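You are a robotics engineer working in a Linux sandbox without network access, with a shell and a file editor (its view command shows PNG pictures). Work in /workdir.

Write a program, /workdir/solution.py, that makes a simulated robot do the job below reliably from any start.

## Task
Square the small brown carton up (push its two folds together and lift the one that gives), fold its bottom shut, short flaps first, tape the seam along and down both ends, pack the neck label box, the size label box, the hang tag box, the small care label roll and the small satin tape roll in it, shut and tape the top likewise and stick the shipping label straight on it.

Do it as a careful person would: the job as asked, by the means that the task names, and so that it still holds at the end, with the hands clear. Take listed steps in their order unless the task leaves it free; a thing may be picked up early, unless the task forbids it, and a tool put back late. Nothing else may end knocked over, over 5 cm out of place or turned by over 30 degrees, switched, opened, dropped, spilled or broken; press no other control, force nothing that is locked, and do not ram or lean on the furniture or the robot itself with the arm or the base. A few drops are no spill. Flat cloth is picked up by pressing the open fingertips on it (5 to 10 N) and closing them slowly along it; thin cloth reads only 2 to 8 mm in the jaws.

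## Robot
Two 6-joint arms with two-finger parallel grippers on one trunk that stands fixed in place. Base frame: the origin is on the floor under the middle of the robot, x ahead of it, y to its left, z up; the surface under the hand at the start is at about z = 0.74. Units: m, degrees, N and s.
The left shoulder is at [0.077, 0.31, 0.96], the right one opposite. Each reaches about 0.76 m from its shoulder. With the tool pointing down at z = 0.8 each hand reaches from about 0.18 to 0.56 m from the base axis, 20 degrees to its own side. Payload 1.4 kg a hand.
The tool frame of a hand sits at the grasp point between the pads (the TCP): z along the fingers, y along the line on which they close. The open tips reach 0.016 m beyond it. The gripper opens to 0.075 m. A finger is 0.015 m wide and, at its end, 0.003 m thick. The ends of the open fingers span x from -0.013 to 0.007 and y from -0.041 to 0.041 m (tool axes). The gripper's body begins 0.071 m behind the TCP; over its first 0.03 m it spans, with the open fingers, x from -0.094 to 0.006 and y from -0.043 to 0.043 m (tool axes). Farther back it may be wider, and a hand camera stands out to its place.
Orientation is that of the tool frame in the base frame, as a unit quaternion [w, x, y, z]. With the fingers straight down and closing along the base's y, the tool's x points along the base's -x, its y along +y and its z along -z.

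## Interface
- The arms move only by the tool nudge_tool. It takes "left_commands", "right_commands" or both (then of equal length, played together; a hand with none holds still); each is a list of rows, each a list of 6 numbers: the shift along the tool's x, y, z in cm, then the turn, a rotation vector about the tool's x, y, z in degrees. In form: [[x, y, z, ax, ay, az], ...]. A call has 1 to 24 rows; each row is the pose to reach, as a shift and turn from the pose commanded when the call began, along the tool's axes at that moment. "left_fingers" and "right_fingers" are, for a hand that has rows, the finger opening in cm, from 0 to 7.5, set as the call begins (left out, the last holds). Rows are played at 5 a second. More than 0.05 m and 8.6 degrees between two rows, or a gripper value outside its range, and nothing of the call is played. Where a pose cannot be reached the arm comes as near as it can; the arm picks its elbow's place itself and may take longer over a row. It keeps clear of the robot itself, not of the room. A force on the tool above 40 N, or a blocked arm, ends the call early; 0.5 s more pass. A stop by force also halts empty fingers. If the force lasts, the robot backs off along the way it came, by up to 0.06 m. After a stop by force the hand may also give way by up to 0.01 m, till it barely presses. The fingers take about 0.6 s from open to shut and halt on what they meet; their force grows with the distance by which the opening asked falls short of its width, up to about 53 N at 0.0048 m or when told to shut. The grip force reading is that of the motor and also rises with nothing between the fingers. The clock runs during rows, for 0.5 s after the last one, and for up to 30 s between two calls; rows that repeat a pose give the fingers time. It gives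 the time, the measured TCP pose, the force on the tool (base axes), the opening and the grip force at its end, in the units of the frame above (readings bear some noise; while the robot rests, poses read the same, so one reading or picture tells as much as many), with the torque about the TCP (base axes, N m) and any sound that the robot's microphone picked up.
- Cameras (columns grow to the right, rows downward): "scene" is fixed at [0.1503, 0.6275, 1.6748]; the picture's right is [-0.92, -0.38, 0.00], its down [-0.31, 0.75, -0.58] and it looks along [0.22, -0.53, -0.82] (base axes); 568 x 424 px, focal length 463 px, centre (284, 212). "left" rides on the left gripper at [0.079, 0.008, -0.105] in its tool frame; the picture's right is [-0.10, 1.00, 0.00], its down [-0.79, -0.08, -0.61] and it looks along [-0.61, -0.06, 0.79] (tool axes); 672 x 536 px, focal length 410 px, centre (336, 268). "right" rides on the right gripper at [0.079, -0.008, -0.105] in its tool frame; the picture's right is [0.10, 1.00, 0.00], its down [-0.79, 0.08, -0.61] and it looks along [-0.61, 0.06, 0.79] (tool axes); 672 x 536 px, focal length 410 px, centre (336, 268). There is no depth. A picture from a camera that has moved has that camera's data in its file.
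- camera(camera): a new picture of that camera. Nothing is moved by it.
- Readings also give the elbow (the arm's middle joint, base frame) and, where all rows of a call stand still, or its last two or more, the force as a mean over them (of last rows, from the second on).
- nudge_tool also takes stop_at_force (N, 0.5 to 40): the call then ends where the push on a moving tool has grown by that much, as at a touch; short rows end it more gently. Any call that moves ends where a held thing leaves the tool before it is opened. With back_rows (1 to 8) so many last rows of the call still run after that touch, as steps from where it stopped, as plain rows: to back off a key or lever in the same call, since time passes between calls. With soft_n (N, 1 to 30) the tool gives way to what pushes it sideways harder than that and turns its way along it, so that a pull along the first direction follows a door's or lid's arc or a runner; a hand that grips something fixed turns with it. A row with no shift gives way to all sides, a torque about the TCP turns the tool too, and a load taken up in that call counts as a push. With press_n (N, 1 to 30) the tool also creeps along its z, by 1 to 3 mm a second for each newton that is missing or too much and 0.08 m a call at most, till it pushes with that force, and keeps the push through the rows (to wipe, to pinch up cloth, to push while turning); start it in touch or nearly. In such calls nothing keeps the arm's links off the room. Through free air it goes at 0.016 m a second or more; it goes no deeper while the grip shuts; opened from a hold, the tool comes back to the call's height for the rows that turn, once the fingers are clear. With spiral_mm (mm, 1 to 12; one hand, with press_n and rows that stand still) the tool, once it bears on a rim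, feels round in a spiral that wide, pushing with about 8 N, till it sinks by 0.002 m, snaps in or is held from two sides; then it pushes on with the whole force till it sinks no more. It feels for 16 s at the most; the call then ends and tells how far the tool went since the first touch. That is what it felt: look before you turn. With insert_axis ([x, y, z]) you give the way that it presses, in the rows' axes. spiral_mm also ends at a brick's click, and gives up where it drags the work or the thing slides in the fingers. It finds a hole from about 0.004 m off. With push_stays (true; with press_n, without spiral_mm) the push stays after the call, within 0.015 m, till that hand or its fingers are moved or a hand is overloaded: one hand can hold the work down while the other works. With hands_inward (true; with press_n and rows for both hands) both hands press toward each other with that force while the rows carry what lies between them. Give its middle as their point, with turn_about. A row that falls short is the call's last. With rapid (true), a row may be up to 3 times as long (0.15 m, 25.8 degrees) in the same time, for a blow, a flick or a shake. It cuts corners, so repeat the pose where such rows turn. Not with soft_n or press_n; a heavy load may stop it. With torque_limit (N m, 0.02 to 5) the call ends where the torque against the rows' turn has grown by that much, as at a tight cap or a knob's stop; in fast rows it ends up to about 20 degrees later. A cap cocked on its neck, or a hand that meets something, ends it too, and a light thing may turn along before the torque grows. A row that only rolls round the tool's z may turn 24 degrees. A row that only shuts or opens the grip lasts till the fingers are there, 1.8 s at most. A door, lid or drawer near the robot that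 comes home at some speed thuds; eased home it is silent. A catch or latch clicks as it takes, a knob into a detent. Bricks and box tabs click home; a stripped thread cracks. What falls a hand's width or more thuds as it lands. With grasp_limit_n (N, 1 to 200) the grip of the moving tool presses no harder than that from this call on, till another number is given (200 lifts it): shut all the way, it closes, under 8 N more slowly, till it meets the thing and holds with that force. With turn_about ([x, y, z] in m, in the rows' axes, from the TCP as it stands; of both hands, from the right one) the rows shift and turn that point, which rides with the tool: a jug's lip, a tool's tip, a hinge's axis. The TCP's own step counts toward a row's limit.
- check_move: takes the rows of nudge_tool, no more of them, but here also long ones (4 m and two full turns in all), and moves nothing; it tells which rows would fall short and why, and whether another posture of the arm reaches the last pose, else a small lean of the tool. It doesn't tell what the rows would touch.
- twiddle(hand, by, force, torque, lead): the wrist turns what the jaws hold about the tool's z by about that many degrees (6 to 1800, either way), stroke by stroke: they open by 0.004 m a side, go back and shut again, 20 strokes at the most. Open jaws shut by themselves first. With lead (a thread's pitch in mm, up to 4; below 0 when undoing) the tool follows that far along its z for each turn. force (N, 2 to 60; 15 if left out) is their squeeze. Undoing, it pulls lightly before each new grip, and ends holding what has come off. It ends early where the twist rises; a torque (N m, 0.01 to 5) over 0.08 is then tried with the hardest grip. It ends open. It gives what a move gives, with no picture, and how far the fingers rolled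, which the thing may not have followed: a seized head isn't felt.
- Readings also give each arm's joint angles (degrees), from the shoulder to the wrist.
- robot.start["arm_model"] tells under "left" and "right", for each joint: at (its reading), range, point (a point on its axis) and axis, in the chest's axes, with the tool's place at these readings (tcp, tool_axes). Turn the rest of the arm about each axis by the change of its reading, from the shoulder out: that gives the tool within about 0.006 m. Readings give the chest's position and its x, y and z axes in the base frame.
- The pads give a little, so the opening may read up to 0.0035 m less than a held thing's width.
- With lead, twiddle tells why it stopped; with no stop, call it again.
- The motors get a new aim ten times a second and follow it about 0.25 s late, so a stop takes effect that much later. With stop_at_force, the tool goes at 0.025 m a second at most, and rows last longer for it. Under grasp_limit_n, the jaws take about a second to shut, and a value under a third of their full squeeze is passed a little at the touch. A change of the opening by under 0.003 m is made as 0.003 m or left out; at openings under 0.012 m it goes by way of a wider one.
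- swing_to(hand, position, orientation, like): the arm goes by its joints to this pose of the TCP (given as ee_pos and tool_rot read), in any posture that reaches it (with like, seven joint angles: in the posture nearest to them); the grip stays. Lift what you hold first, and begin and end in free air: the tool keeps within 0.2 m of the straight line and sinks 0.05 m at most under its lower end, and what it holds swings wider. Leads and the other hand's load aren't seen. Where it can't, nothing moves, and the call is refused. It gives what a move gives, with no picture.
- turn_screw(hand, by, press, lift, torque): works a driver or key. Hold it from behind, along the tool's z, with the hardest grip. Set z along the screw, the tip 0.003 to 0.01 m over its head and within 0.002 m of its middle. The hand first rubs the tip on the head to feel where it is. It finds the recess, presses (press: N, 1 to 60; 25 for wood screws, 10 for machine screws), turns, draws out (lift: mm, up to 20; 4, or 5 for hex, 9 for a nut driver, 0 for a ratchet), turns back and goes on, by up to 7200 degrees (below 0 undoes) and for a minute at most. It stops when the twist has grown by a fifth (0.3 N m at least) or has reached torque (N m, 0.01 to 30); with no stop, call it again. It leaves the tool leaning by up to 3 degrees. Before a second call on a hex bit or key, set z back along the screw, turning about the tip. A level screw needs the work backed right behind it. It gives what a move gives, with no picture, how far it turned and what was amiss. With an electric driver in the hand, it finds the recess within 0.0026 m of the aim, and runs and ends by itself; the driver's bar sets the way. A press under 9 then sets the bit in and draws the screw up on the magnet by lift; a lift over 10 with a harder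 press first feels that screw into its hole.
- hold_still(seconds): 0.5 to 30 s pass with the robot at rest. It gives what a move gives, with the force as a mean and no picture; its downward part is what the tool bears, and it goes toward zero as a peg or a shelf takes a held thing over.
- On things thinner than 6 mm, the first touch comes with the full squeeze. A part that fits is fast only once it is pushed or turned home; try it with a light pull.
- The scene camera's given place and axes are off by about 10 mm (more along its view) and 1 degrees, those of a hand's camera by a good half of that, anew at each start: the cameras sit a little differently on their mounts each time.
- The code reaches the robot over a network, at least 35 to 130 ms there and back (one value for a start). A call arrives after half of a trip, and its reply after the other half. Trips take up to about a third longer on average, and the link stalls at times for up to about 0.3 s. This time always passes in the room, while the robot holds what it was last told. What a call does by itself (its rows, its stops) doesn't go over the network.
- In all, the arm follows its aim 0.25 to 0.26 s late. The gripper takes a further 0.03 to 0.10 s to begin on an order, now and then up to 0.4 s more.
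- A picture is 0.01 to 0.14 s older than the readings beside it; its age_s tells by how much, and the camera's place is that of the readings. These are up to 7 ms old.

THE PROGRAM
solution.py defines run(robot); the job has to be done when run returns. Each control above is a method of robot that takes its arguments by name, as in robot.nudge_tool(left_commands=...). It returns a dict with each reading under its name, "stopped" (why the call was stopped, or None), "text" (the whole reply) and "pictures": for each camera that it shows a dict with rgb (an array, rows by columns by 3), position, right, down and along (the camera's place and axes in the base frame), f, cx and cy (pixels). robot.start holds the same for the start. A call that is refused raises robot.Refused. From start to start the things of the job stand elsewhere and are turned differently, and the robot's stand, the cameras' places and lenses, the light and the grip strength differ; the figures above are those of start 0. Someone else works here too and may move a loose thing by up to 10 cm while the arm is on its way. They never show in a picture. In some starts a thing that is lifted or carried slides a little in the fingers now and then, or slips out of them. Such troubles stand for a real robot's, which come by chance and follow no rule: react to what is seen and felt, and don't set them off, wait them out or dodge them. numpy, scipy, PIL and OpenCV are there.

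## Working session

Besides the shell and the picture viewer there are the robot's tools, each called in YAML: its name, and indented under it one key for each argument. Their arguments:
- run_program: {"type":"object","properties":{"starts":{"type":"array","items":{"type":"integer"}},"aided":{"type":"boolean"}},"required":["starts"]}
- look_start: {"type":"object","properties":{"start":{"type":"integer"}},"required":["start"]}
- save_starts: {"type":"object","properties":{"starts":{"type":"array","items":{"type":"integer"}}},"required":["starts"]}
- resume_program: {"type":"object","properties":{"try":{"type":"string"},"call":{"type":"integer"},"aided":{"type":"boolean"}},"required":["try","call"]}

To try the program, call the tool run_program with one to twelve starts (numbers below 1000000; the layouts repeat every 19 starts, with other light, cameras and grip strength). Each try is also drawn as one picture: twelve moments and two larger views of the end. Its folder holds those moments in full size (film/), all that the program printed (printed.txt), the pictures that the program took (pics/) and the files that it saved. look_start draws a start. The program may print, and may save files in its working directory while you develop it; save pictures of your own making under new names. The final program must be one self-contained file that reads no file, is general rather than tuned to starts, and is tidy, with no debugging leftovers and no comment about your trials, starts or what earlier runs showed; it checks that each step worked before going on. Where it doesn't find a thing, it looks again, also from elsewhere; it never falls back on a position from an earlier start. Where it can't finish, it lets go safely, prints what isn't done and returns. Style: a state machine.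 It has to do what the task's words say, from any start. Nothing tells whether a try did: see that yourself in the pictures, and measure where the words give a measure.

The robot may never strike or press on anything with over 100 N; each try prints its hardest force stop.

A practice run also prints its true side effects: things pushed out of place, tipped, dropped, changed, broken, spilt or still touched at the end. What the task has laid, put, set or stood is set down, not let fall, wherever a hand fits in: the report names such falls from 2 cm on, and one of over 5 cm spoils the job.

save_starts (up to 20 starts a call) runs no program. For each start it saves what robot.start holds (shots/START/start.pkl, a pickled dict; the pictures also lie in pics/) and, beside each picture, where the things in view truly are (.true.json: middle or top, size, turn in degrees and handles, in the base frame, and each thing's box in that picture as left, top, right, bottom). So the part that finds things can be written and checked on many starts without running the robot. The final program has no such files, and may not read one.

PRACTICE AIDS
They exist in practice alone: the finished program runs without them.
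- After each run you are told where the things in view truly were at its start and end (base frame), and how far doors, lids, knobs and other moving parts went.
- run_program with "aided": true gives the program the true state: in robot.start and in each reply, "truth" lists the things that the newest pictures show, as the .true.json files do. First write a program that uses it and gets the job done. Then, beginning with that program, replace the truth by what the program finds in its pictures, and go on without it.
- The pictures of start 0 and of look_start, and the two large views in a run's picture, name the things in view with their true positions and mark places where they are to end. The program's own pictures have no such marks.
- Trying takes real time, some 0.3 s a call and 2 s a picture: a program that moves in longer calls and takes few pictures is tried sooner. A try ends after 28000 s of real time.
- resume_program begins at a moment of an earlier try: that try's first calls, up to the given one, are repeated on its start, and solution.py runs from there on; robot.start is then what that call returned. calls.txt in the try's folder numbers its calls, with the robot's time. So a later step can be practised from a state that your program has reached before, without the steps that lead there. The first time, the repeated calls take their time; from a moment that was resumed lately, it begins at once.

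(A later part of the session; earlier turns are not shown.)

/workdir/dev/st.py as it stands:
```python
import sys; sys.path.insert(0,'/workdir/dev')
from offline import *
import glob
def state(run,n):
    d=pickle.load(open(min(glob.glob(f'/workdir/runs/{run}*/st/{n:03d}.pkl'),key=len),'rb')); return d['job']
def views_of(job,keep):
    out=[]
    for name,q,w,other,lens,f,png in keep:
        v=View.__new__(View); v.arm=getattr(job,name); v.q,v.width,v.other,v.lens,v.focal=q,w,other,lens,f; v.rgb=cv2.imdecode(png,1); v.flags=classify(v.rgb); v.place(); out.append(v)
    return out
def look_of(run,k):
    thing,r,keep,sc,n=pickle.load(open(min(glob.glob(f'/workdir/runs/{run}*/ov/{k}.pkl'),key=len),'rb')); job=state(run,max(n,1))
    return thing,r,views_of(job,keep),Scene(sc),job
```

```bash
cd /workdir && cat src/e_models.py
```

```text
# ------------------------------------------------------------------------------------ the things of the job

class Colour(enum.IntFlag):
    FLOOR, TABLE, CARD, TAPE, RED, PINK, GREEN, YELLOW, BLUE, WHITE, DARK = (1 << k for k in range(11))


@dataclass(frozen=True)
class Thing:
    """Something on the table: solids are its shape, marks the part of that in its colour, boxes what arms avoid."""
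    x: float
    y: float
    yaw: float
    other_colours, period, supports = Colour.WHITE, 180, ()

    @property
    def frame(self):
        return pose(rot_z(self.yaw), (self.x, self.y, TABLE))

    @property
    def place(self):
        return vec(self.x, self.y, self.yaw)

    def placed(self, place):
        return replace(self, x=float(place[0]), y=float(place[1]), yaw=float(place[2]))

    def at(self, *point):
        return apply(self.frame, vec(*point))

    def over(self, *point):
        """A point in level axes that start on the table under the thing."""
        return vec(self.x, self.y, TABLE) + rot_z(self.yaw) @ point

    def toward(self, direction):
        return rot_z(self.yaw) @ direction

    def solids(self):
        return [corners(box) for box in self.boxes()]

    def marks(self):
        return self.solids()

    def turns(self, point):
        """The ways in which it may be turned if it stands at a point."""
        return range(-self.period // 2, self.period // 2, 20)

    def unknowns(self, spreads):
        """What a fit may vary, and by about how much."""
        return spreads

    def points(self):
        return np.vstack(self.marks())


LENGTH, WIDTH, CARD, FLAP = 0.22, 0.15, 0.0035, 0.0765
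LONG_HINGE, SHORT_HINGE, LID = 0.0505, 0.0465, 0.0523
FLAPS = {'near': -EX, 'right': -EY, 'far': EX, 'left': EY}


@dataclass(frozen=True)
class Carton(Thing):
    """A tube of four walls with a flap at either end of each.

    Its frame sits in the middle of the tube: y along the seam to the left, z toward the end that is being
    worked on. The stance is 'lying' (on a long wall, whose middle is x and y), 'inverted' (on its open top
    flaps) or 'upright'. wall is the angle at the corners of the tube; a flap is at 90 when it is shut.
    """
    stance: str = 'lying'
    wall: float = 2.0
    near: float = 0.0
    right: float = 0.0
    far: float = 0.0
    left: float = 0.0
    name, colour, other_colours = 'carton', Colour.CARD | Colour.TAPE, Colour.DARK

    @property
    def across(self):
        return vec(sin(self.wall), -cos(self.wall), 0) * WIDTH

    def frame(self):
        if self.stance == 'lying':
            R = rot_z(self.yaw) @ np.column_stack([EZ, EY, -EX])
            return pose(R, vec(self.x, self.y, TABLE + CARD) + R @ self.across / 2)
        height = LID if self.stance == 'upright' else LONG_HINGE + FLAP
        return pose(rot_z(self.yaw), (self.x, self.y, TABLE + height))

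    def shut(self):
        return replace(self, **dict.fromkeys(FLAPS, 90.0))

    def opened(self):
        return replace(self, **dict.fromkeys(FLAPS, 0.0))

    def turned_over(self):
        """It has much the same outline either way up: bottom shut and up, or top open and up."""
        if self.stance == 'inverted':
            return replace(self.opened(), stance='upright', wall=180 - self.wall)
        return replace(self.shut(), stance='inverted', wall=180 - self.wall)

    def unknowns(self, spreads):
        return spreads if self.stance == 'lying' else {'wall': 2.5, **spreads}

    def panels(self):
        """Middles, axes and half sizes of the four walls, the four upper and the four lower flaps."""
        along = np.array([-EY, unit(self.across), EY, -unit(self.across)])
        out = np.cross(along, EZ)
        middle = np.array([-self.across, -EY * LENGTH, self.across, EY * LENGTH]) / 2
        half, hinge = vec(LENGTH, WIDTH, LENGTH, WIDTH) / 2, vec(LONG_HINGE, SHORT_HINGE, LONG_HINGE, SHORT_HINGE)
        ones = np.ones(4)
        parts = [(middle + out * CARD / 2, np.tile(EZ, (4, 1)), out, half, hinge)]
        lower = 90.0 * ones if self.stance == 'upright' else 0 * ones
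        for up, angles in ((EZ, vec(self.near, self.right, self.far, self.left)), (-EZ, lower)):
            c, s = cos(angles)[:, None], sin(angles)[:, None]
            way, face = up * c - out * s, out * c + up * s
            parts.append((middle + out * CARD / 2 + np.outer(hinge, up) + way * FLAP / 2, way, face,
                          half - 0.00275, ones * FLAP / 2))
        centres, ways, faces, lengths, heights = (np.concatenate(column) for column in zip(*parts))
        R = self.frame[:3, :3] @ np.stack([np.cross(ways, faces), ways, faces], 2)
        return apply(self.frame, centres), R, np.column_stack([lengths, heights, np.full(12, CARD / 2)])

    def solids(self):
        centres, R, halves = self.panels()
        return list(centres[:, None] + (SIGNS * halves[:, None]) @ R.transpose(0, 2, 1))

    def boxes(self):
        return [(pose(R, centre), half) for centre, R, half in zip(*self.panels())]


ON_EDGE = rot(EX, 90)


@dataclass(frozen=True)
class Portable(Thing):
    """Something that is carried, and stands at the height base.

    Its rests are the ways in which it can stand, the proper one first. After a fall it may stand on an edge;
    its underside then faces along y.
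    """
    base: float = TABLE
    edge: int = 0

    @property
    def frame(self):
        return pose(rot_z(self.yaw), (self.x, self.y, self.base)) @ self.rests[self.edge]

    def stances(self):
        return [replace(self, yaw=-90.0, edge=edge) for edge in range(len(self.rests))]

    def toppled(self, side):
        """How it lies once it has been tipped off its edge, along y or against it."""
        x, y, _ = self.over(0, side * (self.thickness / 2 + self.centre[2] - TABLE), 0)
        return replace(self, x=x, y=y, yaw=self.yaw + azimuth(ON_EDGE.T @ self.rests[self.edge][:3, 0]), edge=0)


@dataclass(frozen=True)
class Good(Portable):
    """A box or a roll to be packed."""
    name: str = ''
    size: tuple = ()
    colour: Colour = Colour.WHITE
    round: bool = False

    @property
    def rests(self):
        length, width, height = self.size
        on_side = pose(ON_EDGE, (0, height / 2, width / 2))
        on_end = pose(ON_EDGE @ rot_z(90), (0, height / 2, length / 2))
        return [np.eye(4), on_side] + [on_end] * (not self.round)

    @property
    def centre(self):
        return self.at(0, 0, self.thickness / 2)

    @property
    def thickness(self):
        return self.size[2]

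    def boxes(self):
        length, width, height = self.size
        return [block((-length / 2, -width / 2, 0), (length / 2, width / 2, height), self.frame)]

    def solids(self):
        if self.round:
            return [apply(self.frame, cylinder(0, 0, self.size[0] / 2, 0, self.size[2]))]
        return super().solids()

    def turns(self, point):
        return [self.yaw] if self.round and not self.edge else super().turns(point)

    def unknowns(self, spreads):
        return {key: spread for key, spread in spreads.items() if key != 'yaw' or self.edge or not self.round}

    def balls(self, tool):
        """Balls that cover it, in the frame of a tool that holds it."""
        points = apply(inverse(tool), lattice([(T, half - 0.012) for T, half in self.boxes()], 0.04))
        return np.c_[points, np.full(len(points), 0.014)]


class PrintedRoll(Good):
    """A roll whose own colour is too like the table's; it is known by the mouth of its card core."""

    def turns(self, point):
        """On edge, it is the mouth toward the robot that shows."""
        return azimuth(point) + np.arange(-170, 0, 20) if self.edge else [self.yaw]

    def marks(self):
        return [apply(self.frame, cylinder(0, 0, 0.0222, self.size[2], self.size[2]))]


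GOODS = tuple(kind(0, 0, 0, name=name, size=size, colour=colour, round=size[0] == size[1])
              for kind, name, size, colour in ((Good, 'neck label box', (0.09, 0.05, 0.034), Colour.GREEN),
                                               (Good, 'size label box', (0.075, 0.045, 0.03), Colour.YELLOW),
                                               (Good, 'hang tag box', (0.095, 0.052, 0.036), Colour.BLUE),
                                               (PrintedRoll, 'care label roll', (0.055, 0.055, 0.032), Colour.CARD),
                                               (Good, 'satin tape roll', (0.055, 0.055, 0.032), Colour.PINK)))


@dataclass(frozen=True)
class Gun(Portable):
    """The tape gun, lying on its side; its frame is in its middle, with x from the handle to the roller."""
    name, other_colours, period, thickness = 'tape gun', Colour.TAPE | Colour.CARD, 360, 0.053
    rests = pose(np.eye(3), (0, 0, 0.029)), pose(ON_EDGE @ rot_z(158), (0, 0, 0.048))
    ROLL = vec(0.038, 0.008, 0)

    @property
    def centre(self):
        return self.at(*self.ROLL)

    @property
    def colour(self):
        """Lying, it is known by its red handle and hub; on edge the tape hides the hub and counts too."""
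        red = Colour.RED | Colour.PINK
        return red | self.other_colours if self.edge else red

    def marks(self):
        if self.edge:
            strip = [(x, y, z) for x, y in ((0.06, -0.04), (0.14, -0.062), (0.153, -0.05), (0.142, -0.038))
                     for z in (-0.024, 0.024)]
            parts = (corners(block((-0.151, -0.03, -0.018), (-0.012, -0.008, 0.012))),
                     cylinder(*self.ROLL[:2], 0.0545, -0.024, 0.024), np.array(strip))
        else:
            parts = (corners(block((-0.151, -0.03, -0.012), (-0.023, -0.008, 0.012))),
                     cylinder(*self.ROLL[:2], 0.037, 0.025, 0.025))
        return [apply(self.frame, part) for part in parts]

    def boxes(self):
        return [block(low, high, self.frame) for low, high in (
            ((-0.154, -0.03, -0.029), (-0.01, -0.008, 0.018)), ((-0.017, -0.047, -0.029), (0.093, 0.063, 0.029)),
            ((0.06, -0.063, -0.029), (0.154, 0.0, 0.027)))]


@dataclass(frozen=True)
class Feeder(Thing):
    """What the shipping label lies on; it has the label's place."""
    name, colour = 'label feeder', Colour.DARK

    def boxes(self):
        return [block((-0.027, -0.06, 0), (0.093, 0.06, 0.075), self.frame)]


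@dataclass(frozen=True)
class Label(Thing):
    """The shipping label; x runs from the end that overhangs the feeder to the end that lies on it."""
    z: float = TABLE + 0.075
    name, colour, supports = 'shipping label', Colour.WHITE, (Feeder, Carton)

    @property
    def frame(self):
        return pose(rot_z(self.yaw), (self.x, self.y, self.z))

    def boxes(self):
        return [block((-0.0513, -0.033, 0), (0.0513, 0.033, 0), self.frame)]


@dataclass(frozen=True)
class Board(Thing):
    """The instruction board, which leans back along x from the middle of its foot."""
    name, colour, other_colours, period = 'board', Colour.WHITE, ~Colour.WHITE, 360

    def marks(self):
        return [corners(self.slab(0.003))]

    def boxes(self):
        return [self.slab(0.15)]

    def turns(self, point):
        return azimuth(point) + np.arange(-40, 41, 20)

    def slab(self, thickness):
        return block((0, -0.213, 0), (thickness, 0.213, 0.341), self.frame @ pose(rot(EY, 29.7), ZERO))


@dataclass(frozen=True)
class Table(Thing):
    """The table top, with x toward its back. Its boxes are the walls and furniture that may stand round it."""
    name, colour = 'table', Colour.TABLE

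    def boxes(self):
        return [block(low, high, self.frame) for low, high in (
            ((0.38, -0.9, -0.1), (0.7, 0.9, 1)), ((-0.06, -0.9, -0.1), (0.38, -0.61, 1)),
            ((-0.06, 0.61, -0.1), (0.38, 0.9, 1)))]

    def solids(self):
        return []

    def margin(self, points):
        """How far inside the table's edge each point lies."""
        local = (points[..., :2] - (self.x, self.y)) @ rot_z(self.yaw)[:2, :2]
        return (vec(0.35, 0.6) - np.abs(local)).min(-1)


class Scene(dict):
    """The things on the table by name, as they were last seen or left."""

    def note(self, thing):
        self[thing.name] = thing
        return thing

    def others(self, *things):
        return [other for other in self.values() if all(other.name != thing.name for thing in things)]

    def boxes(self, *without):
        return [box for other in self.others(*without) for box in other.boxes()]
```

```bash
cd /workdir && cat src/i_handling.py
```

```text
# ------------------------------------------------------------------------------ how the hands take the carton

DRAG_SPOTS = {'left': [(x, y) for y in (0.06, 0.0) for x in (-0.03, -0.08, 0.03, 0.09)],
              'right': [(x, y) for y in (-0.19, -0.14) for x in (0.0, -0.06, 0.05, 0.1)]}
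AJAR, OVERBEND, SPRUNG, HANGING, SHUT = 6, 110, 55, 44, 64
GAUGE = 0.014


def drag_poses(arm, blanks, spot, turn):
    """The fingertips on one spot of the flat carton, as it passes through these places."""
    points = [blank.over(*spot, 0.009) for blank in blanks]
    return [tip_at(down(arm.bearing(point) + turn, 14 * cos(turn), -14 * sin(turn)), point) for point in points]


def fence_pose(tube, wall):
    """The left fingertips against the left fold of the lying tube; the hand leans off the rising wall."""
    lean = np.interp(wall, (20, 60, 100), (-24, -30, -52))
    return tip_at(down(tube.yaw, 0, lean), tube.over(0, LENGTH / 2 + 0.003, 0.003))


def arc_pose(tube, wall):
    """The right hand at the right fold, which rises on an arc.

    A flat carton gives only to a push at the very height of its crease. The leading fingertip is there
    when the other finger stands on the table. A tube that is a little open takes the side of the finger.
    """
    rise = CARD + WIDTH * sin(wall)
    lean, low = (24, 0) if tube.wall < AJAR else (np.interp(wall, (7, 30, 130), (-8, 0, 30)), min(rise, 0.012))
    R = down(tube.yaw, 0, lean)
    return tip_at(R, tube.over(0, -LENGTH / 2 - WIDTH * cos(wall), rise - low) - R @ EY * (GAUGE / 2 + 0.003))


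def squeeze(arm, tube, wall):
    """The push along the line between the two folds that bends the creases at this angle of the walls."""
    force = np.interp(wall, (7, 14, 25, 35, 50, 70, 100), (21, 16, 11, 8, 5.5, 4, 3))
    if arm.side > 0:
        return tube.toward(-EY) * force * cos(0.4 * wall) - EZ * min(wall / 30, 1.5)
    return tube.toward((0, cos(0.4 * wall), -sin(0.4 * wall))) * force


def righting_poses(tube, stood, slant):
    """The way in to the upper bottom flap of the lying tube, and the swing that stands it up."""
    def hand(pitch, yaw, point):
        return tip_at(rot_z(yaw) @ rot(EY, pitch) @ rot_z(slant) @ axes(EX, -EY), point)

    start = tube.over(-0.097, -WIDTH * cos(tube.wall), 1.5 * CARD + WIDTH * sin(tube.wall))
    end = stood.at(*stood.across / 2)
    entry = [hand(35, tube.yaw, start + tube.toward(d)) for d in ((-0.06, 0, 0.04), (-0.035, -0.01, 0), ZERO)]
    swing = [hand(35, tube.yaw, start + EZ * 0.045)]
    for pitch, height in ((42, 0.24), (60, 0.275), (80, 0.265), (93, 0.245), (93, 0.222)):
        share = np.interp(pitch, (35, 80), (0, 1))
        x, y, _ = start + (end - start) * share
        swing.append(hand(pitch, tube.yaw + (stood.yaw - tube.yaw) * share, vec(x, y, TABLE + height)))
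    return entry, swing


def pinch_pose(arm, carton, lift=0.0):
    """The fingers about the standing short flap on the arm's side."""
    point = carton.at(0, arm.side * (LENGTH + CARD) / 2, SHORT_HINGE + FLAP - 0.028 + lift)
    return tip_at(down(carton.yaw + carton.wall - 90, 35), point)


def passing(start, end, step=0.015, turn=4.0):
    """The states through which a carton passes, the last one included."""
    def state(carton):
        return vec(carton.x, carton.y, carton.yaw, carton.yaw + carton.wall)

    return [replace(end.placed(values), wall=values[3] - values[2])
            for values in steps(state(start), state(end), vec(step, step, turn, turn))]


def sheared(stood):
    """The standing tube pushed past square, to the stop of its folds, so that it then stays square."""
    return replace(stood, x=stood.x + 0.027, y=stood.y + 0.01, yaw=stood.yaw - 33, wall=138.0)


@dataclass(frozen=True)
class Fold:
    """Folds a flap by pressing the slanted edge of the shut fingers down on its free edge.

    The push is nearly vertical, so it pins the carton rather than shoving it. Lean, pitch and force are
    given at the flap angles KNOTS; bias is the share of the force that goes along the flap's edge, and
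    overlap is how far the fingertips lie in from that edge in the end.
    """
    flap: str
    along: float
    leans: tuple
    pitches: tuple
    forces: tuple
    bias: float = 0.0
    overlap: float = 0.021
    KNOTS, TILTS = (0, 17, 45, 58, 80, 92), (16, 18, 18, 16, 6, 0)

    @property
    def short(self):
        return self.flap in ('left', 'right')

    def normal(self, angle):
        return FLAPS[self.flap] * cos(angle) + EZ * sin(angle)

    def point(self, angle, out):
        """A point on the outside of the flap, that far from its hinge."""
        o = FLAPS[self.flap]
        span, hinge, way = (LENGTH, SHORT_HINGE, EX) if self.short else (WIDTH, LONG_HINGE, EY)
        return (o * (span + CARD) / 2 + EZ * hinge + way * self.along
                + self.normal(angle + 90) * out + self.normal(angle) * 0.002)

    def pose(self, carton, angle):
        o = FLAPS[self.flap]
        lean, pitch = (np.interp(angle, self.KNOTS, values) for values in (self.leans, self.pitches))
        R = rot(-EY if self.short else -EX, pitch) @ axes(o * sin(lean) - EZ * cos(lean), o)
        lower = -np.sign(R[2, 1]) * min(1, pitch / 10)
        slant = vec(-0.677, 0.13 * lower, -0.736)
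        rise, run = R @ slant @ EZ, -R @ slant @ o
        overlap = np.interp(angle, (45, 75), (0.021, self.overlap))
        flush, out = 90 - azimuth((run, rise)), FLAP - overlap * math.hypot(run, rise)
        touch = self.point(min(angle, flush), FLAP) + self.point(max(angle, flush), out) - self.point(flush, out)
        return carton.frame @ pose(R, touch - R @ (vec(-0.003, 0.003 * lower, 0.017) + overlap * slant))

    def push(self, carton, angle):
        tilt, force = (np.interp(angle, self.KNOTS, values) for values in (self.TILTS, self.forces))
        way = -FLAPS[self.flap] * sin(tilt) - EZ * cos(tilt) + (EX if self.short else EY) * self.bias
        return carton.toward(way) * force

    def press(self, arm, carton, start, end):
        angles = steps(start, end, 6.5)
        return arm.along([self.pose(carton, a) for a in angles], [self.push(carton, a) for a in angles])


RIGHT_FOLD = Fold('right', -0.01, (26,) * 6, (24, 22, 18.5, 17, 14.5, 12.5), (2.5, 6.5, 4.8, 4, 3.5, 3.5), -0.12)
LEFT_FOLD = Fold('left', -0.023, (30, 30, 30, 30, 34, 37), (18, 15, 9.5, 7, 3, 3), (2.5, 6.5, 4.8, 4, 6, 6), 0, 0.015)
BRIDGE = Fold('left', -0.017, (31,) * 6, (6,) * 6, (3.5,) * 6, 0, 0.015)
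FAR_FOLD = Fold('far', 0.084, (13, 13, 10, 5, -3, -5), (47, 48, 55, 60, 61, 60), (3, 9.5, 6.8, 6, 6.2, 7))
NEAR_FOLD = Fold('near', 0.055, (21, 21, 21, 22, 31, 35.5), (25, 25, 21, 18, 12, 12), (3, 10, 6.8, 6.6, 7.4, 8.4))


def pin_pose(carton):
    """The right fingertips on the far flap, to keep it shut while the near one is folded."""
    return tip_at(down(carton.yaw, 38, 30), carton.at(0.035, -0.085, LID))


def cage_pose(arm, carton, out=0.0, up=0.0):
    """The half open fingers about a corner of the shut carton; the two hands take opposite corners."""
    pitch, inset = (22, 0.013) if arm.side > 0 else (31, 0.011)
    corner = vec(-WIDTH / 2 - CARD, LENGTH / 2 + CARD, 0) + unit(EX - EY) * (inset - out)
    point = carton.at(*corner * arm.side + EZ * (LID - 0.019 + up))
    return tip_at(rot(rot_z(arm.bearing(point)) @ -EY, pitch) @ down(carton.yaw - 45), point)


SPIT_GRIP, SPIT_CLEAR, SPIT_DOWN, SPIT_ROLL = 0.105, 0.15, 0.074, 165


def spit_pose(arm, carton, height, roll, out=0.0):
    """The shut fingertips on an end wall, by which the hands roll the carton over as on a spit."""
    z = -arm.side * EY * cos(15) + (EX * sin(55) - EZ * cos(55)) * sin(15)
    R = rot_z(carton.yaw) @ axes(z, rot(EY, roll - 60) @ -EZ)
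    return tip_at(R, carton.over(0, arm.side * (LENGTH / 2 + CARD + out), height))


# ------------------------------------------------------------------- how they take the gun, goods and label

def gun_grip(along, yaw, pitch, lean=0):
    """The fingers about the gun's handle, in the gun's frame; they may lean about the handle to reach farther."""
    return pose(rot(EX, lean) @ down(yaw, pitch), (along, -0.019, abs(lean) / 2300 - 0.003))


HOVER = 0.045
TURNING_GRIP, TAPING_GRIP = gun_grip(-0.085, 0, 12), raised(gun_grip(-0.037, 180, 0), -0.002)
GUN_GRIPS = [gun_grip(along, yaw, pitch, lean) for lean in (0, 12, -12, 24, -24, 36, -36)
             for pitch in (12, 28, -8, 44, 58) for along in (-0.085, -0.05, -0.135) for yaw in (0, 180)]
ROLLER = vec(0.1415, -0.0505, 0)
GUN_LOAD, GUN_SAG, HANDLE = (0.45, vec(0.062, -0.01, 0)), vec(0.002, 0.002, 0.007), 0.022
GUN_BALLS = np.array([(*apply(inverse(TAPING_GRIP), ball[:3]), ball[3]) for ball in (
    *((0.038 + 0.03 * cos(a), 0.008 + 0.03 * sin(a), 0, 0.03) for a in range(0, 360, 60)),
    *((*ROLLER[:2], z, 0.014) for z in (-0.015, 0.015)), (0.12, -0.03, 0, 0.028),
    *((x, -0.019, 0, 0.02) for x in (-0.14, -0.11, -0.08, -0.05)))])

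# The roller's way: its place along the seam and over the top, the gun's lean, and the push along and up.
TAPE_START = np.array([(-0.16, 0, -10, 0, 0), (-0.14, -0.04, -10, 0, 0), (-0.1255, -0.04, -10, 1, 0.5)])
TAPE_CATCH = np.array([(-0.1255, -0.04, -10, 5, 0.5), (-0.1255, -0.028, -10, 5, 1)])
TAPE_RISE = np.array([TAPE_CATCH[-1], (-0.1255, -0.004, -8, 3.5, 0), (-0.1255, 0.016, -5, 0, 0),
                      (-0.106, 0.02, 0, 0, 0), (-0.104, 0.012, 0, 0, -5), (-0.03, 0.012, 5, 1, -5)])
TAPE_FALL = np.array([TAPE_RISE[-1], (0.025, 0.012, 20, 0, -5), (0.07, 0.012, 59, 0, -5), (0.1, 0.012, 59, 0, -5),
                      (0.112, 0.012, 59, 0, -3), (0.13, 0.004, 59, 0, 0), (0.13, -0.012, 59, 0, 0),
                      (0.1255, -0.012, 59, -5.4, -1.2), (0.1255, -0.033, 59, -5.4, -0.9)])
TAPE_DETOUR = np.array([TAPE_FALL[-2], (0.137, -0.012, 59, 0, 0), (0.135, -0.021, 59, 0, 0),
                        (0.1255, -0.021, 59, -5.4, -1.2), TAPE_FALL[-1]])
TAPE_CUT = np.array([TAPE_FALL[-1], (0.1255, -0.046, 59, -5.4, -0.7), (0.1255, -0.046, 59, 0, 0),
                     (0.14, -0.046, 59, 0, 0)])


def taping_pose(carton, along, over, lean):
    R = np.column_stack([(0, -sin(lean), -cos(lean)), (0, -cos(lean), sin(lean)), -EX])
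    return shifted(carton.frame @ pose(R, vec(0, along, LID + over) - R @ ROLLER) @ TAPING_GRIP, GUN_SAG)


def rolling(arm, carton, way, step):
    rows = [row for a, b in zip(way, way[1:]) for row in steps(a, b, vec(step, step, 5, 9, 9))]
    poses = [taping_pose(carton, *row[:3]) for row in rows]
    forces = [carton.toward((0, *row[3:])) for row in rows]
    lever = apply(inverse(TAPING_GRIP), ROLLER)
    return arm.along(poses, [np.r_[force, np.cross(T[:3, :3] @ lever, force)] for T, force in zip(poses, forces)])


ANCHOR_PUSH = -16 * EZ


def anchor_poses(carton):
    """Ways for the left hand to pin the carton beside the seam while the gun rolls down the left end."""
    return [tip_at(down(carton.yaw + yaw, pitch) @ rot_z(roll), carton.at(0.06, 0.091, LID))
            for yaw in (-112, -120, -104, -127) for pitch in (57, 64, 50) for roll in (-30, -15, -45, 0)]


@dataclass(frozen=True)
class Grasp:
    """A hand about a good, across its width; the fingers point along its x, that far beyond its middle.

    A hand that comes askew turns the good into line as it shuts.
    """
    arm: Arm
    good: Good
    pitch: float
    offset: float = 0.0
    skew: float = 0.0

    @property
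    def opening(self):
        return OPEN if self.skew else min(OPEN, self.good.size[1] + 0.022)

    def aligned(self, good):
        x, y, _ = good.over(self.offset, 0, 0) - rot_z(good.yaw + self.skew) @ EX * self.offset
        return good.placed((x, y, good.yaw + self.skew))

    def pose(self, good):
        point = good.at(self.offset + 0.007 * math.tan(rad(max(self.pitch, 0))), 0, good.size[2] - 0.016)
        return tip_at(down(good.yaw, self.pitch), point)

    def reach(self, good=None):
        T = self.pose(good or self.aligned(self.good))
        return Reach(self.arm, [T, raised(T, 0.03)], self.opening, gap=0.006)


def tipping_poses(thing, side, yaw, pitch):
    """The way down onto a thing on edge, the tilt that takes it past its balance, and the way off it."""
    half, middle = thing.thickness / 2, thing.centre[2] - TABLE
    T = tip_at(down(thing.yaw + yaw, pitch), thing.centre + EZ * (middle - 0.018))
    hinge = pose(rot_z(thing.yaw), thing.over(0, side * half, 0))
    tilts = [hinge @ pose(rot(-EX * side, angle), ZERO) @ inverse(hinge) @ T
             for angle in steps(0, azimuth((middle, half)) + 14, 6)]
    return [raised(T, HOVER), T, *tilts, shifted(tilts[-1], EZ * 0.01 - tilts[-1][:3, 2] * 0.045)]


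@dataclass(frozen=True)
class Berth:
    """A good's place on the carton's middle line: how far right of its middle and how far above its floor."""
    along: float
    layer: float
    pitch: float
    offset: float

    def holding(self, good, carton):
        x, y, z = carton.over(0, -self.along, 2 * CARD + 0.0005 + self.layer)
        return replace(good, x=x, y=y, yaw=carton.yaw - 90, base=z)


BERTHS = {'neck label box': Berth(0.065, 0, 46, 0.01), 'size label box': Berth(0.073, 0.034, 46, 0.002),
          'hang tag box': Berth(-0.047, 0, -3, 0.034), 'care label roll': Berth(-0.008, 0.036, 1, 0),
          'satin tape roll': Berth(-0.07, 0.036, -7, 0)}


def threaded(arm, start, width, held, carton):
    """Poses from inside the carton up past its standing flaps, each as clear of them as reach allows."""
    changes = np.array(list(itertools.product(np.linspace(-1, 1, 5), (-1, 0, 1), np.linspace(-1, 1, 5), (-1, 0, 1))))
    ahead, aside, boxes, poses = carton.toward(EY), carton.toward(EX), carton.boxes()[:8], [start]
    shifts = changes[:, :2] @ (0.01 * ahead, 0.004 * aside) + EZ * 0.018
    turns = turned(changes[:, 2:] @ (5 * aside, 2 * ahead))
    while poses[-1][2, 3] < TABLE + 0.235:
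        R, p = turns @ poses[-1][:3, :3], poses[-1][:3, 3] + shifts
        Q, room = arm.solve(R, p)
        gaps = box_gaps(*arm.balls(Q, width, held), boxes).min(1)
        merit = (np.minimum(gaps, 0.016) / 0.003 + np.minimum(room, 12) / 2
                 + np.minimum(arm.solve(R, p + EZ * 0.04)[1], 12) / 8 - 0.1 * (changes ** 2).sum(1))
        poses.append(pose(R[np.argmax(merit)], p[np.argmax(merit)]))
    return poses


LABEL_FREE, LABEL_ACROSS = 0.083, 0.038


@dataclass(frozen=True)
class LabelHold:
    """The right hand pinching the label's end, turned by slant in its plane, with the camera to one side.

    The label slopes down from the fingers, by one angle as it is peeled off and by another as it is laid.
    """
    slant: float
    side: int
    peel: float
    lay: float

    def pose(self, yaw, slope, point):
        return tip_at(rot_z(yaw) @ rot(EY, slope) @ rot_z(self.slant) @ axes(EX, EY * self.side), point)

    def peeling(self, label):
        """The way in to the overhanging end of the label, and the way off the feeder with it."""
        T = self.pose(label.yaw, self.peel, label.at(0.05 - LABEL_FREE, 0, 0))
        return [shifted(T, EZ * up - T[:3, 2] * back) for back, up in ((0.035, 0), (0, 0), (0.02, 0.02), (0.03, 0.07))]

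    def laying(self, carton):
        """The way down till the free end lies on the far flap, and the way out once the fingers are open."""
        point = carton.at(LABEL_ACROSS, 0.05 - LABEL_FREE * cos(self.lay), LID + LABEL_FREE * sin(self.lay))
        T, back = self.pose(carton.yaw + 90, self.lay, point), rot_z(carton.yaw + self.slant / 2) @ -EY
        return [shifted(T, EZ * up + back * out) for out, up in ((0, 0.04), (0, -0.008), (0.038, 0), (0.06, 0.04))]

    def balls(self):
        T = inverse(self.pose(0, 0, ZERO))
        return np.array([(*apply(T, vec(x, y, 0)), 0.015) for x in (0.025, 0.05, 0.075) for y in (-0.022, 0.022)])


def stuck_label(carton):
    x, y, z = carton.at(LABEL_ACROSS, 0, LID)
    return Label(x, y, carton.yaw + 90, z)


def dab_pose(carton, along, across=0.0):
    return tip_at(down(carton.yaw - 90, 40), carton.at(LABEL_ACROSS + across, along, LID))
```

```bash
cd /workdir && cat src/d_rig.py; sed -n 1,163p src/c_planning.py
```

```text
# --------------------------------------------------------------------------------------------- the robot

class Rig:
    """Both arms and their cameras behind one interface."""

    def __init__(self, robot):
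        self.robot = robot
        self.arms = self.left, self.right = Arm('left'), Arm('right')
        self.sounds, self.table = [], None
        self.read(robot.start)
        for arm in self.arms:
            picture = robot.start['pictures'][arm.name]
            arm.command, arm.aim = arm.nominal(arm.q), arm.q
            arm.lens, arm.focal = inverse(arm.command) @ camera_pose(picture), picture['f']

    def other(self, arm):
        return self.right if arm is self.left else self.left

    def read(self, reply):
        for arm in self.arms:
            arm.q = np.delete(np.array(reply[arm.name + '_joint angles'], float), 2)
            arm.width = reply[arm.name + '_grip_width']
        for text in reply.get('text', '').split('\n'):
            if text.startswith('heard:'):
                self.sounds += text[6:].replace(',', ' ').split()

    def call(self, control, **arguments):
        try:
            reply = getattr(self.robot, control)(**arguments)
        except self.robot.Refused as refusal:
            raise Setback(f'the robot refused a move ({refusal})') from None
        if control != 'camera':
            self.read(reply)
        return reply

    def synchronise(self, arm, rise=0.0):
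        """Rows count from the commanded pose, which cannot be read; an absolute move makes it known."""
        arm.push = np.zeros(6)
        target = raised(arm.nominal(arm.q), rise)
        x, y, z, w = Rotation.from_matrix(target[:3, :3]).as_quat()
        try:
            self.call('swing_to', hand=arm.name, position=target[:3, 3].tolist(),
                      orientation=[float(v) for v in (w, x, y, z)])
        except Setback:
            target = arm.nominal(arm.q)
        arm.command, arm.aim, arm.heading = target, arm.q, np.zeros(6)

    def wait(self, seconds):
        self.call('hold_still', seconds=seconds)

    def play(self, *motions, **options):
        """Plays the motions together; the shorter ones hold their last row."""
        count = max(len(motion.rows) for motion in motions)
        tracks = [self.track(motion, count) for motion in motions]
        rows = []
        for k in range(count):
            pairs = [(track[k], track[k + 1]) for track in tracks]
            size = max(np.max(np.divide(apart(a[0], b[0]), (0.049, 8.5))) for a, b in pairs)
            rows += [[(blend(a[0], b[0], t), *b[1:]) for a, b in pairs] for t in steps(0, 1, 1 / max(size, 1))]
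        grips = {m.arm.name + '_fingers': 100.0 * m.grip for m in motions if m.grip is not None}
        for first in range(0, len(rows), 24):
            part, commands = rows[first:first + 24], {}
            for i, motion in enumerate(motions):
                moves = [inverse(motion.arm.command) @ row[i][0] for row in part]
                commands[motion.arm.name + '_commands'] = [
                    np.r_[100 * T[:3, 3], rotvec(T[:3, :3])].tolist() for T in moves]
            reply = self.call('nudge_tool', **commands, **(grips if first == 0 else {}), **options)
            for motion, state in zip(motions, part[-1]):
                motion.arm.command, motion.arm.aim, motion.arm.heading, motion.arm.push = state
            if reply['stopped'] or 'out of reach' in reply['text']:
                for arm in self.arms:
                    self.synchronise(arm)
                    arm.wariness += 0.003 * (f'{arm.name} hand out of reach' in reply['text']
                                             and "robot's body" in reply['text'])
                raise Setback(f"a move was stopped ({reply['stopped'] or 'out of reach'})")

    @staticmethod
    def track(motion, count):
        """Command, aim, heading and push of an arm before the motion and after each of its rows."""
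        arm = motion.arm
        if isinstance(motion.push, list):
            pushes = [np.r_[push, ZERO][:6] for push in padded(motion.push, count)]
        else:
            last = arm.push if motion.push is None else np.r_[motion.push, ZERO][:6]
            pushes = np.linspace(arm.push, last, count + 1)[1:]
        track = [(arm.command, arm.aim, arm.heading, arm.push)]
        for q, push in zip(padded(motion.rows, count), pushes):
            heading = np.clip(track[-1][2] + (q - track[-1][1]) / 0.08, -1, 1)
            track.append((arm.nominal(arm.lead(q, heading, push)), q, heading, push))
        return track

    def travel(self, goals, boxes, grip=None, rest=0):
        """Takes one or both arms through free air to tool poses or postures."""
        goals = {arm: goal if np.ndim(goal) == 1 else arm.joints(goal)[0] for arm, goal in goals.items()}
        widths = {arm: max(arm.width, grip or 0) if arm in goals else arm.width for arm in self.arms}
        cares = ((0.025, self.table), (0.015, self.table), (0.006, None))
        for care, order in itertools.product(cares, itertools.permutations(goals)):
            rows = self.ways(order, goals, widths, FIXTURES + boxes, care)
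            if rows:
                self.play(*(Motion(arm, padded(Q, len(Q) + rest), [ZERO], grip) for arm, Q in rows.items()))
                return
        raise Setback('no free way was found')

    def ways(self, order, goals, widths, boxes, care):
        """Plans the arms one after the other, then starts the second as early as is safe."""
        bodies, rows = {arm: at_rest(arm) for arm in self.arms}, {}
        for arm in order:
            other = self.other(arm)
            bodies[arm] = Body(arm, goals[arm], widths[arm])
            if other in goals and not rows and bodies[arm].gap_to(bodies[other]) < 0.02:
                return None
            way = Planner(arm, goals[arm], widths[arm], boxes, bodies[other], *care).way()
            if way is None:
                return None
            rows[arm] = paced(arm, way)
        if len(order) == 1:
            return rows
        first, second = order
        for delay in range(0, len(rows[first]) + 3, 2):
            late = [second.aim] * delay + rows[second]
            count = max(len(rows[first]), len(late))
            both = {first: padded(rows[first], count), second: padded(late, count)}
            gaps = Body(first, both[first], widths[first]).gap_to(Body(second, both[second], widths[second]))
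            if gaps.min() >= min(0.04, gaps[0] - 0.003, gaps[-1] - 0.003):
                break
        return both

    def photograph(self, arm):
        """A picture is older than its readings, so it counts only once the arm has come to rest."""
        for _ in range(4):
            picture = self.call('camera', camera=arm.name)['pictures'][arm.name]
            view = View(picture, arm, self.other(arm))
            if np.all(np.less(apart(view.lens, arm.lens), (0.002, 0.35))):
                break
            self.wait(0.5)
        return view

# ---------------------------------------------------------------------------------------- moving in free air

FIXTURES = [block((-0.2, -0.9, 0.64), (1.1, 0.9, TABLE)), *TRUNK]
JOINT_REACH = rad(vec(0.45, 0.45, 0.35, 0.25, 0.22, 0.1))


class Body:
    """An arm in some postures: where it truly is, and where the robot's controller reckons it to be.

    The controller knows nothing of the calibration, and goes by the commands, which lead by the pushes.
    """

    def __init__(self, arm, Q, width=None, held=None, pushes=None):
        Q = np.atleast_2d(Q)
        self.arm, self.width, self.true = arm, width, arm.balls(Q, width, held)
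        self.commands = Q if pushes is None else np.array([arm.lead(q, 0, push) for q, push in zip(Q, pushes)])
        self.reckoned = arm.cover(self.commands, width)

    def gap_to(self, other):
        return np.minimum(ball_gaps(*self.true, *other.true), ball_gaps(*self.reckoned, *other.reckoned))

    def gaps(self, boxes, other):
        return np.c_[box_gaps(*self.true, boxes), self.arm.own_gap(self.commands, self.width), self.gap_to(other)]


def at_rest(arm):
    return Body(arm, arm.aim, pushes=[arm.push])


@dataclass
class Reach:
    """Some poses that an arm must take in a step, and the gap that it should then keep to things."""
    arm: Arm
    poses: list
    width: float = 0.0
    held: object = None
    gap: float = 0.015

    def clearance(self, boxes):
        Q = self.arm.postures(self.poses)[0]
        return min(box_gaps(*self.arm.balls(Q, self.width, self.held), TRUNK + boxes).min() / self.gap,
                   self.arm.own_gap(Q, self.width).min() / 0.012)

    def ease(self, boxes):
        """1 if the arm has room to spare in its joints and to the boxes, below 0 if it cannot take the poses."""
        room = self.arm.room(self.poses) / 6
        return room if room < 0 else min(1.0, room, self.clearance(boxes))

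    def points(self):
        centres, radii = self.arm.balls(self.arm.postures(self.poses)[0], self.width, self.held)
        return (centres[:, :, None] + radii[:, None, None] * SPHERE).reshape(-1, 3)


def easiest(options, merit, cost=lambda option: 0.0):
    """The option whose merit, which is 1 at most, exceeds its cost by most; and that merit."""
    best, record = None, -np.inf
    for option in sorted(options, key=cost):
        if 1 - cost(option) <= record:
            break
        value = merit(option) - cost(option)
        if value > record:
            best, record = option, value
    return best, record + cost(best)


def finely(way, step=0.012):
    out = [way[0]]
    for a, b in zip(way, way[1:]):
        out += steps(a, b, np.abs(b - a).max() * step / (np.linalg.norm((b - a) * JOINT_REACH) + 1e-9) + 1e-9)
    return np.array(out)


class Planner:
    """Finds a way in joint space that keeps off the boxes and the other arm, by two random trees.

    If a table is given, what the hand holds is kept over it.
    """

    def __init__(self, arm, end, width, boxes, other, margin, table):
        self.arm, self.start, self.end, self.width, self.boxes, self.other = arm, arm.aim, end, width, boxes, other
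        self.table = table if arm.held is not None else None
        self.margins = margin * np.r_[1, [0.6] * len(TRUNK), [1] * len(boxes[len(FIXTURES):]), 0.6, 1, 1]
        self.end_gaps, self.end_centres = self.gaps(np.array([self.start, end]))
        self.random = np.random.default_rng(1)

    def gaps(self, Q):
        body = Body(self.arm, Q, self.width)
        inside = np.ones(len(Q))
        if self.table:
            held = body.true[0][:, len(hand_balls(0.0)):][:, :len(self.arm.held)]
            inside = self.table.margin(held.mean(1)) / 2
        return np.c_[body.gaps(self.boxes, self.other), inside], body.true[0]

    def free(self, a, b):
        """The full margin is asked for only as the way gets clear of its two ends."""
        gaps, centres = self.gaps(finely([a, b]))
        away = np.linalg.norm(centres[:, None] - self.end_centres, axis=3).max(2)
        allowed = (self.end_gaps - 0.003 + 8 * self.margins * away[:, :, None]).min(1)
        return np.all(gaps >= np.minimum(self.margins, allowed))

    def grow(self, tree, q, limit):
        nodes, parents = tree
        i = int(np.argmin(np.linalg.norm((np.array(nodes) - q) * JOINT_REACH, axis=1)))
        for _ in range(limit):
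            length = np.linalg.norm((q - nodes[i]) * JOINT_REACH)
            new = q if length < 0.06 else nodes[i] + (q - nodes[i]) * 0.06 / length
            if not self.free(nodes[i], new):
                return False
            nodes.append(new)
            parents.append(i)
            i = len(nodes) - 1
            if new is q:
                break
        return True

    def way(self):
        if self.free(self.start, self.end):
            return [self.start, self.end]
        spread = vec(35, 45, 45, 50, 45, 60)
        low = np.maximum(JOINT_LOW + vec(3, 3, 26, 3, 3, 3), np.minimum(self.start, self.end) - spread)
        high = np.minimum(JOINT_HIGH - 3, np.maximum(self.start, self.end) + spread)
        trees = [([self.start], [-1]), ([self.end], [-1])]
        for k in range(1200):
            one, other = trees[k % 2], trees[1 - k % 2]
            if self.grow(one, self.random.uniform(low, high), 2) and self.grow(other, one[0][-1], 99):
                return self.shortened(self.branch(trees[0])[::-1] + self.branch(trees[1])[1:])
        return None

    @staticmethod
    def branch(tree):
        i, out = len(tree[0]) - 1, []
        while i >= 0:
            out.append(tree[0][i])
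            i = tree[1][i]
        return out

    def shortened(self, way):
        for _ in range(40):
            i, j = sorted(self.random.uniform(0, len(way) - 1, 2))
            if int(i) < int(j):
                a, b = (way[int(t)] + (way[int(t) + 1] - way[int(t)]) * (t % 1) for t in (i, j))
                if self.free(a, b):
                    way = way[:int(i) + 1] + [a, b] + way[int(j) + 1:]
        return way


def paced(arm, way):
    """Joint rows along a way, as far apart as a row allows and slower at the end."""
    Q = finely(way, 0.004)
    R, p = arm.chain(Q)[:2]
    turns = deg(np.arccos(np.clip((np.einsum('nij,nij->n', R[1:], R[:-1]) - 1) / 2, -1, 1)))
    strides = np.max([np.linalg.norm(np.diff(p, axis=0), axis=1) / 0.042, turns / 7.6,
                      np.abs(np.diff(Q, axis=0)).max(1) / 9], 0)
    t = np.r_[0, np.cumsum(strides + 1e-9)]
    count = math.ceil(t[-1] + 0.6)
    times = np.minimum(np.arange(1, count + 1) / (count - 0.6), 1) * t[-1]
    return list(np.column_stack([np.interp(times, t, Q[:, j]) for j in range(6)]))


def padded(rows, count):
    return list(rows) + [rows[-1]] * (count - len(rows))
```

```bash
cd /workdir && ls tmp/*.py | head -50; ls -d tmp/src*; cat tmp/a1.py; cat runs/098_start118/printed.txt runs/098_start115/printed.txt runs/098_start113/printed.txt
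```

```text
tmp/a1.py
tmp/a2.py
tmp/anch.py
tmp/berth.py
tmp/c1.py
tmp/c2.py
tmp/c3.py
tmp/clr.py
tmp/col.py
tmp/collect.py
tmp/drop1.py
tmp/e.py
tmp/e1.py
tmp/er.py
tmp/exp055.py
tmp/fl.py
tmp/g38.py
tmp/gl.py
tmp/gp.py
tmp/gunortho.py
tmp/gunway.py
tmp/hand.py
tmp/lab.py
tmp/lab1.py
tmp/lab2.py
tmp/lab3.py
tmp/lab4.py
tmp/lab5.py
tmp/lab6.py
tmp/labshow.py
tmp/labtest.py
tmp/lay.py
tmp/lean.py
tmp/lean2.py
tmp/nofree.py
tmp/nofree2.py
tmp/pin.py
tmp/probe1.py
tmp/probe2.py
tmp/probe3.py
tmp/probe4.py
tmp/reach.py
tmp/reach2.py
tmp/s1.py
tmp/s2.py
tmp/s3.py
tmp/s4.py
tmp/solution_093.py
tmp/solution_098.py
tmp/sq.py
tmp/src_072
tmp/src_077
tmp/src_080
tmp/src_093
tmp/src_095pre
tmp/src_098
import sys; sys.path.insert(0,'/workdir/dev')
from st import *
np.set_printoptions(precision=1,suppress=True,linewidth=200)
import re
for f in sorted(glob.glob('/workdir/runs/09[2-9]_start*/log.txt')):
    L=open(f).read().split('\n'); run=f.split('/')[-2]
    for i,l in enumerate(L):
        m=re.search(r'STATE (\d+) run_tape',l)
        if not m: continue
        try: job=state(run,int(m[1]))
        except Exception as e: continue
        seg=[]
        for x in L[i+1:]:
            if 'STATE' in x: break
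            seg.append(x)
        c=job.carton; T,v=job.layout.anchor(c)
        mo=rolling(job.right,c,[*TAPE_FALL,*TAPE_CUT[1:]],0.02); gun=Body(job.right,mo.rows,HANDLE,GUN_BALLS,mo.push)
        hand=Body(job.left,job.left.postures(T)[0],0.0,pushes=[np.r_[ANCHOR_PUSH,ZERO]])
        g=ball_gaps(*hand.true,*gun.true); k=[np.allclose(T,A) for A in anchor_poses(c)].index(True)
        print(run,c.stance[:3],(c.place*[1000,1000,1]).round(),'merit %.2f'%v,'k',k,'true gap %.0f at %d'%(1000*g.min(),g.argmin()),'|',*[x.split('TEXT')[-1].split('PRINT')[-1][:60] for x in seg if 'leant' in x or 'PRINT' in x][:2])
fold_near_flap: the near flap did not fold
pack: a move was stopped (stopped in row 4 (left hand): the held thing left the tool; the commanded pose is now the measured one)
fold_short_flaps: the left flap did not fold
fold_short_flaps: the left flap did not fold
fold_short_flaps: the left flap did not fold
fold_short_flaps: the left flap did not fold
The job is done.
there is no better place for the satin tape roll yet
fold_near_flap: the near flap did not fold
run_tape: the tape broke on the way
run_tape: the tape gun has snagged
run_tape: the tape broke on the way
pack: the satin tape roll is not where it was
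The job is done.
clear_space: the satin tape roll was not found
square_up: the fold did not give
pack: the neck label box is not where it was
pack: the fingers did not close on the neck label box
pack: the fingers did not close on the neck label box
pack: the neck label box is not where it was
pack: the satin tape roll was not found
pack: the satin tape roll was not found
pack: the satin tape roll was not found
pack: the satin tape roll was not found
pack: the satin tape roll was not found
pack: the satin tape roll was not found
Not done: goods packed; top shut and taped; label stuck on
```

```bash
cd /workdir && cat dev/st.py; sed -n 1,200p dev/dry3.py | head -120
```

```text
import sys; sys.path.insert(0,'/workdir/dev')
from offline import *
import glob
def state(run,n):
    d=pickle.load(open(min(glob.glob(f'/workdir/runs/{run}*/st/{n:03d}.pkl'),key=len),'rb')); return d['job']
def views_of(job,keep):
    out=[]
    for name,q,w,other,lens,f,png in keep:
        v=View.__new__(View); v.arm=getattr(job,name); v.q,v.width,v.other,v.lens,v.focal=q,w,other,lens,f; v.rgb=cv2.imdecode(png,1); v.flags=classify(v.rgb); v.place(); out.append(v)
    return out
def look_of(run,k):
    thing,r,keep,sc,n=pickle.load(open(min(glob.glob(f'/workdir/runs/{run}*/ov/{k}.pkl'),key=len),'rb')); job=state(run,max(n,1))
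    return thing,r,views_of(job,keep),Scene(sc),job
"""python dev/dry3.py K.. : whole Job on an ideal fake robot, scenes from tmp/sceneK.pkl; looks return what is expected."""
import sys,os,time,traceback; sys.path.insert(0,'/workdir/dev'); sys.path.insert(0,'/workdir/build')
import program as P
from dry2 import *
np.set_printoptions(suppress=True,precision=3,linewidth=200)
class Fake3(Fake):
    block=None; pics=0
    def nudge_tool(s,**k):
        for h in s.T:
            if k.get(h+'_fingers')==0 and s.block: k[h+'_fingers']=s.block*100
        return super().nudge_tool(**k)
    def reply(s):
        r=super().reply()
        if s.rig:
            for a in s.rig.arms: pass
        return r
def dry(k,verbose=True):
    R=Fake3(k%19); job=P.Job(R); R.rig=job.rig; sc,tb=pickle.load(open(f'/workdir/tmp/scene{k}.pkl','rb'))
    def survey():
        job.scene.update(sc); job.scene.note(P.Table(*pickle.load(open('/workdir/tmp/tables.pkl','rb'))[k]))
    job.eyes.survey=survey
    def photo(arm): R.pics+=1; return type('V',(),dict(camera=arm.tool(arm.aim)@arm.lens,arm=arm))()
    job.rig.photograph=photo
    job.eyes.match=lambda states,views,spreads: job.scene.note(states[0])
    job.eyes.glance=lambda good,arm: (photo(arm),job.scene.note(good))[1]
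    def share(points,aside,normal,tint,arm):
        job.eyes.shoot({arm: points}, job.scene.boxes(), (0.2, 0.36), (20, 85), side=3 * unit(normal + EZ)); return 1.0
    job.eyes.taped=share
    play=job.rig.play
    def ideal(*m,**o):
        play(*m,**o); job.rig.sounds.append('rip')
        for a in job.arms: a.q=a.aim
    job.rig.play=ideal
    take=job.grip
    def take2(arm,thing,T,width,*a,**kw):
        R.block=width
        try: take(arm,thing,T,width,*a,**kw)
        finally: R.block=None
    job.grip=take2
    P.gun_shift=lambda a,b:0
    req=P.require
    def require(c,t):
        if not c and not any(w in t for w in ('missed','slid off','no label')): req(c,t)
    P.require=require
    out=[]; n=0
    def pr(*a):
        print(*a); e=sys.exc_info()[2]
        if e: print('   ',[(f.name,f.line[:70]) for f in traceback.extract_tb(e)[1:3]])
    P.print=pr
    while job.state:
        name=job.state.__name__; t0,c0=R.t,time.process_time(); b=sum(job.setbacks.values())
        job.step(); out.append(f'{name} {R.t-t0:.0f}s/{time.process_time()-c0:.1f}')
        if name=='survey':
            L=job.layout; print(k,'blank',L.blank.place,'bottom',L.bottom.place,'spit',L.spit.place,'top',L.top.place,'gun',sc['tape gun'].place,'->',L.parked.place)
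        if sum(job.setbacks.values())>b: n+=1
        if n>=2: break
    P.require=req
    if verbose: print(k,', '.join(out))
    print(k,'time',round(R.t),'calls',R.calls,'pics',R.pics,'done',len(job.done)); return job
if __name__=='__main__':
    for k in sys.argv[1:]:
        if k.isdigit():
            try: dry(int(k),'-q' not in sys.argv)
            except Exception: traceback.print_exc(limit=-3)
```

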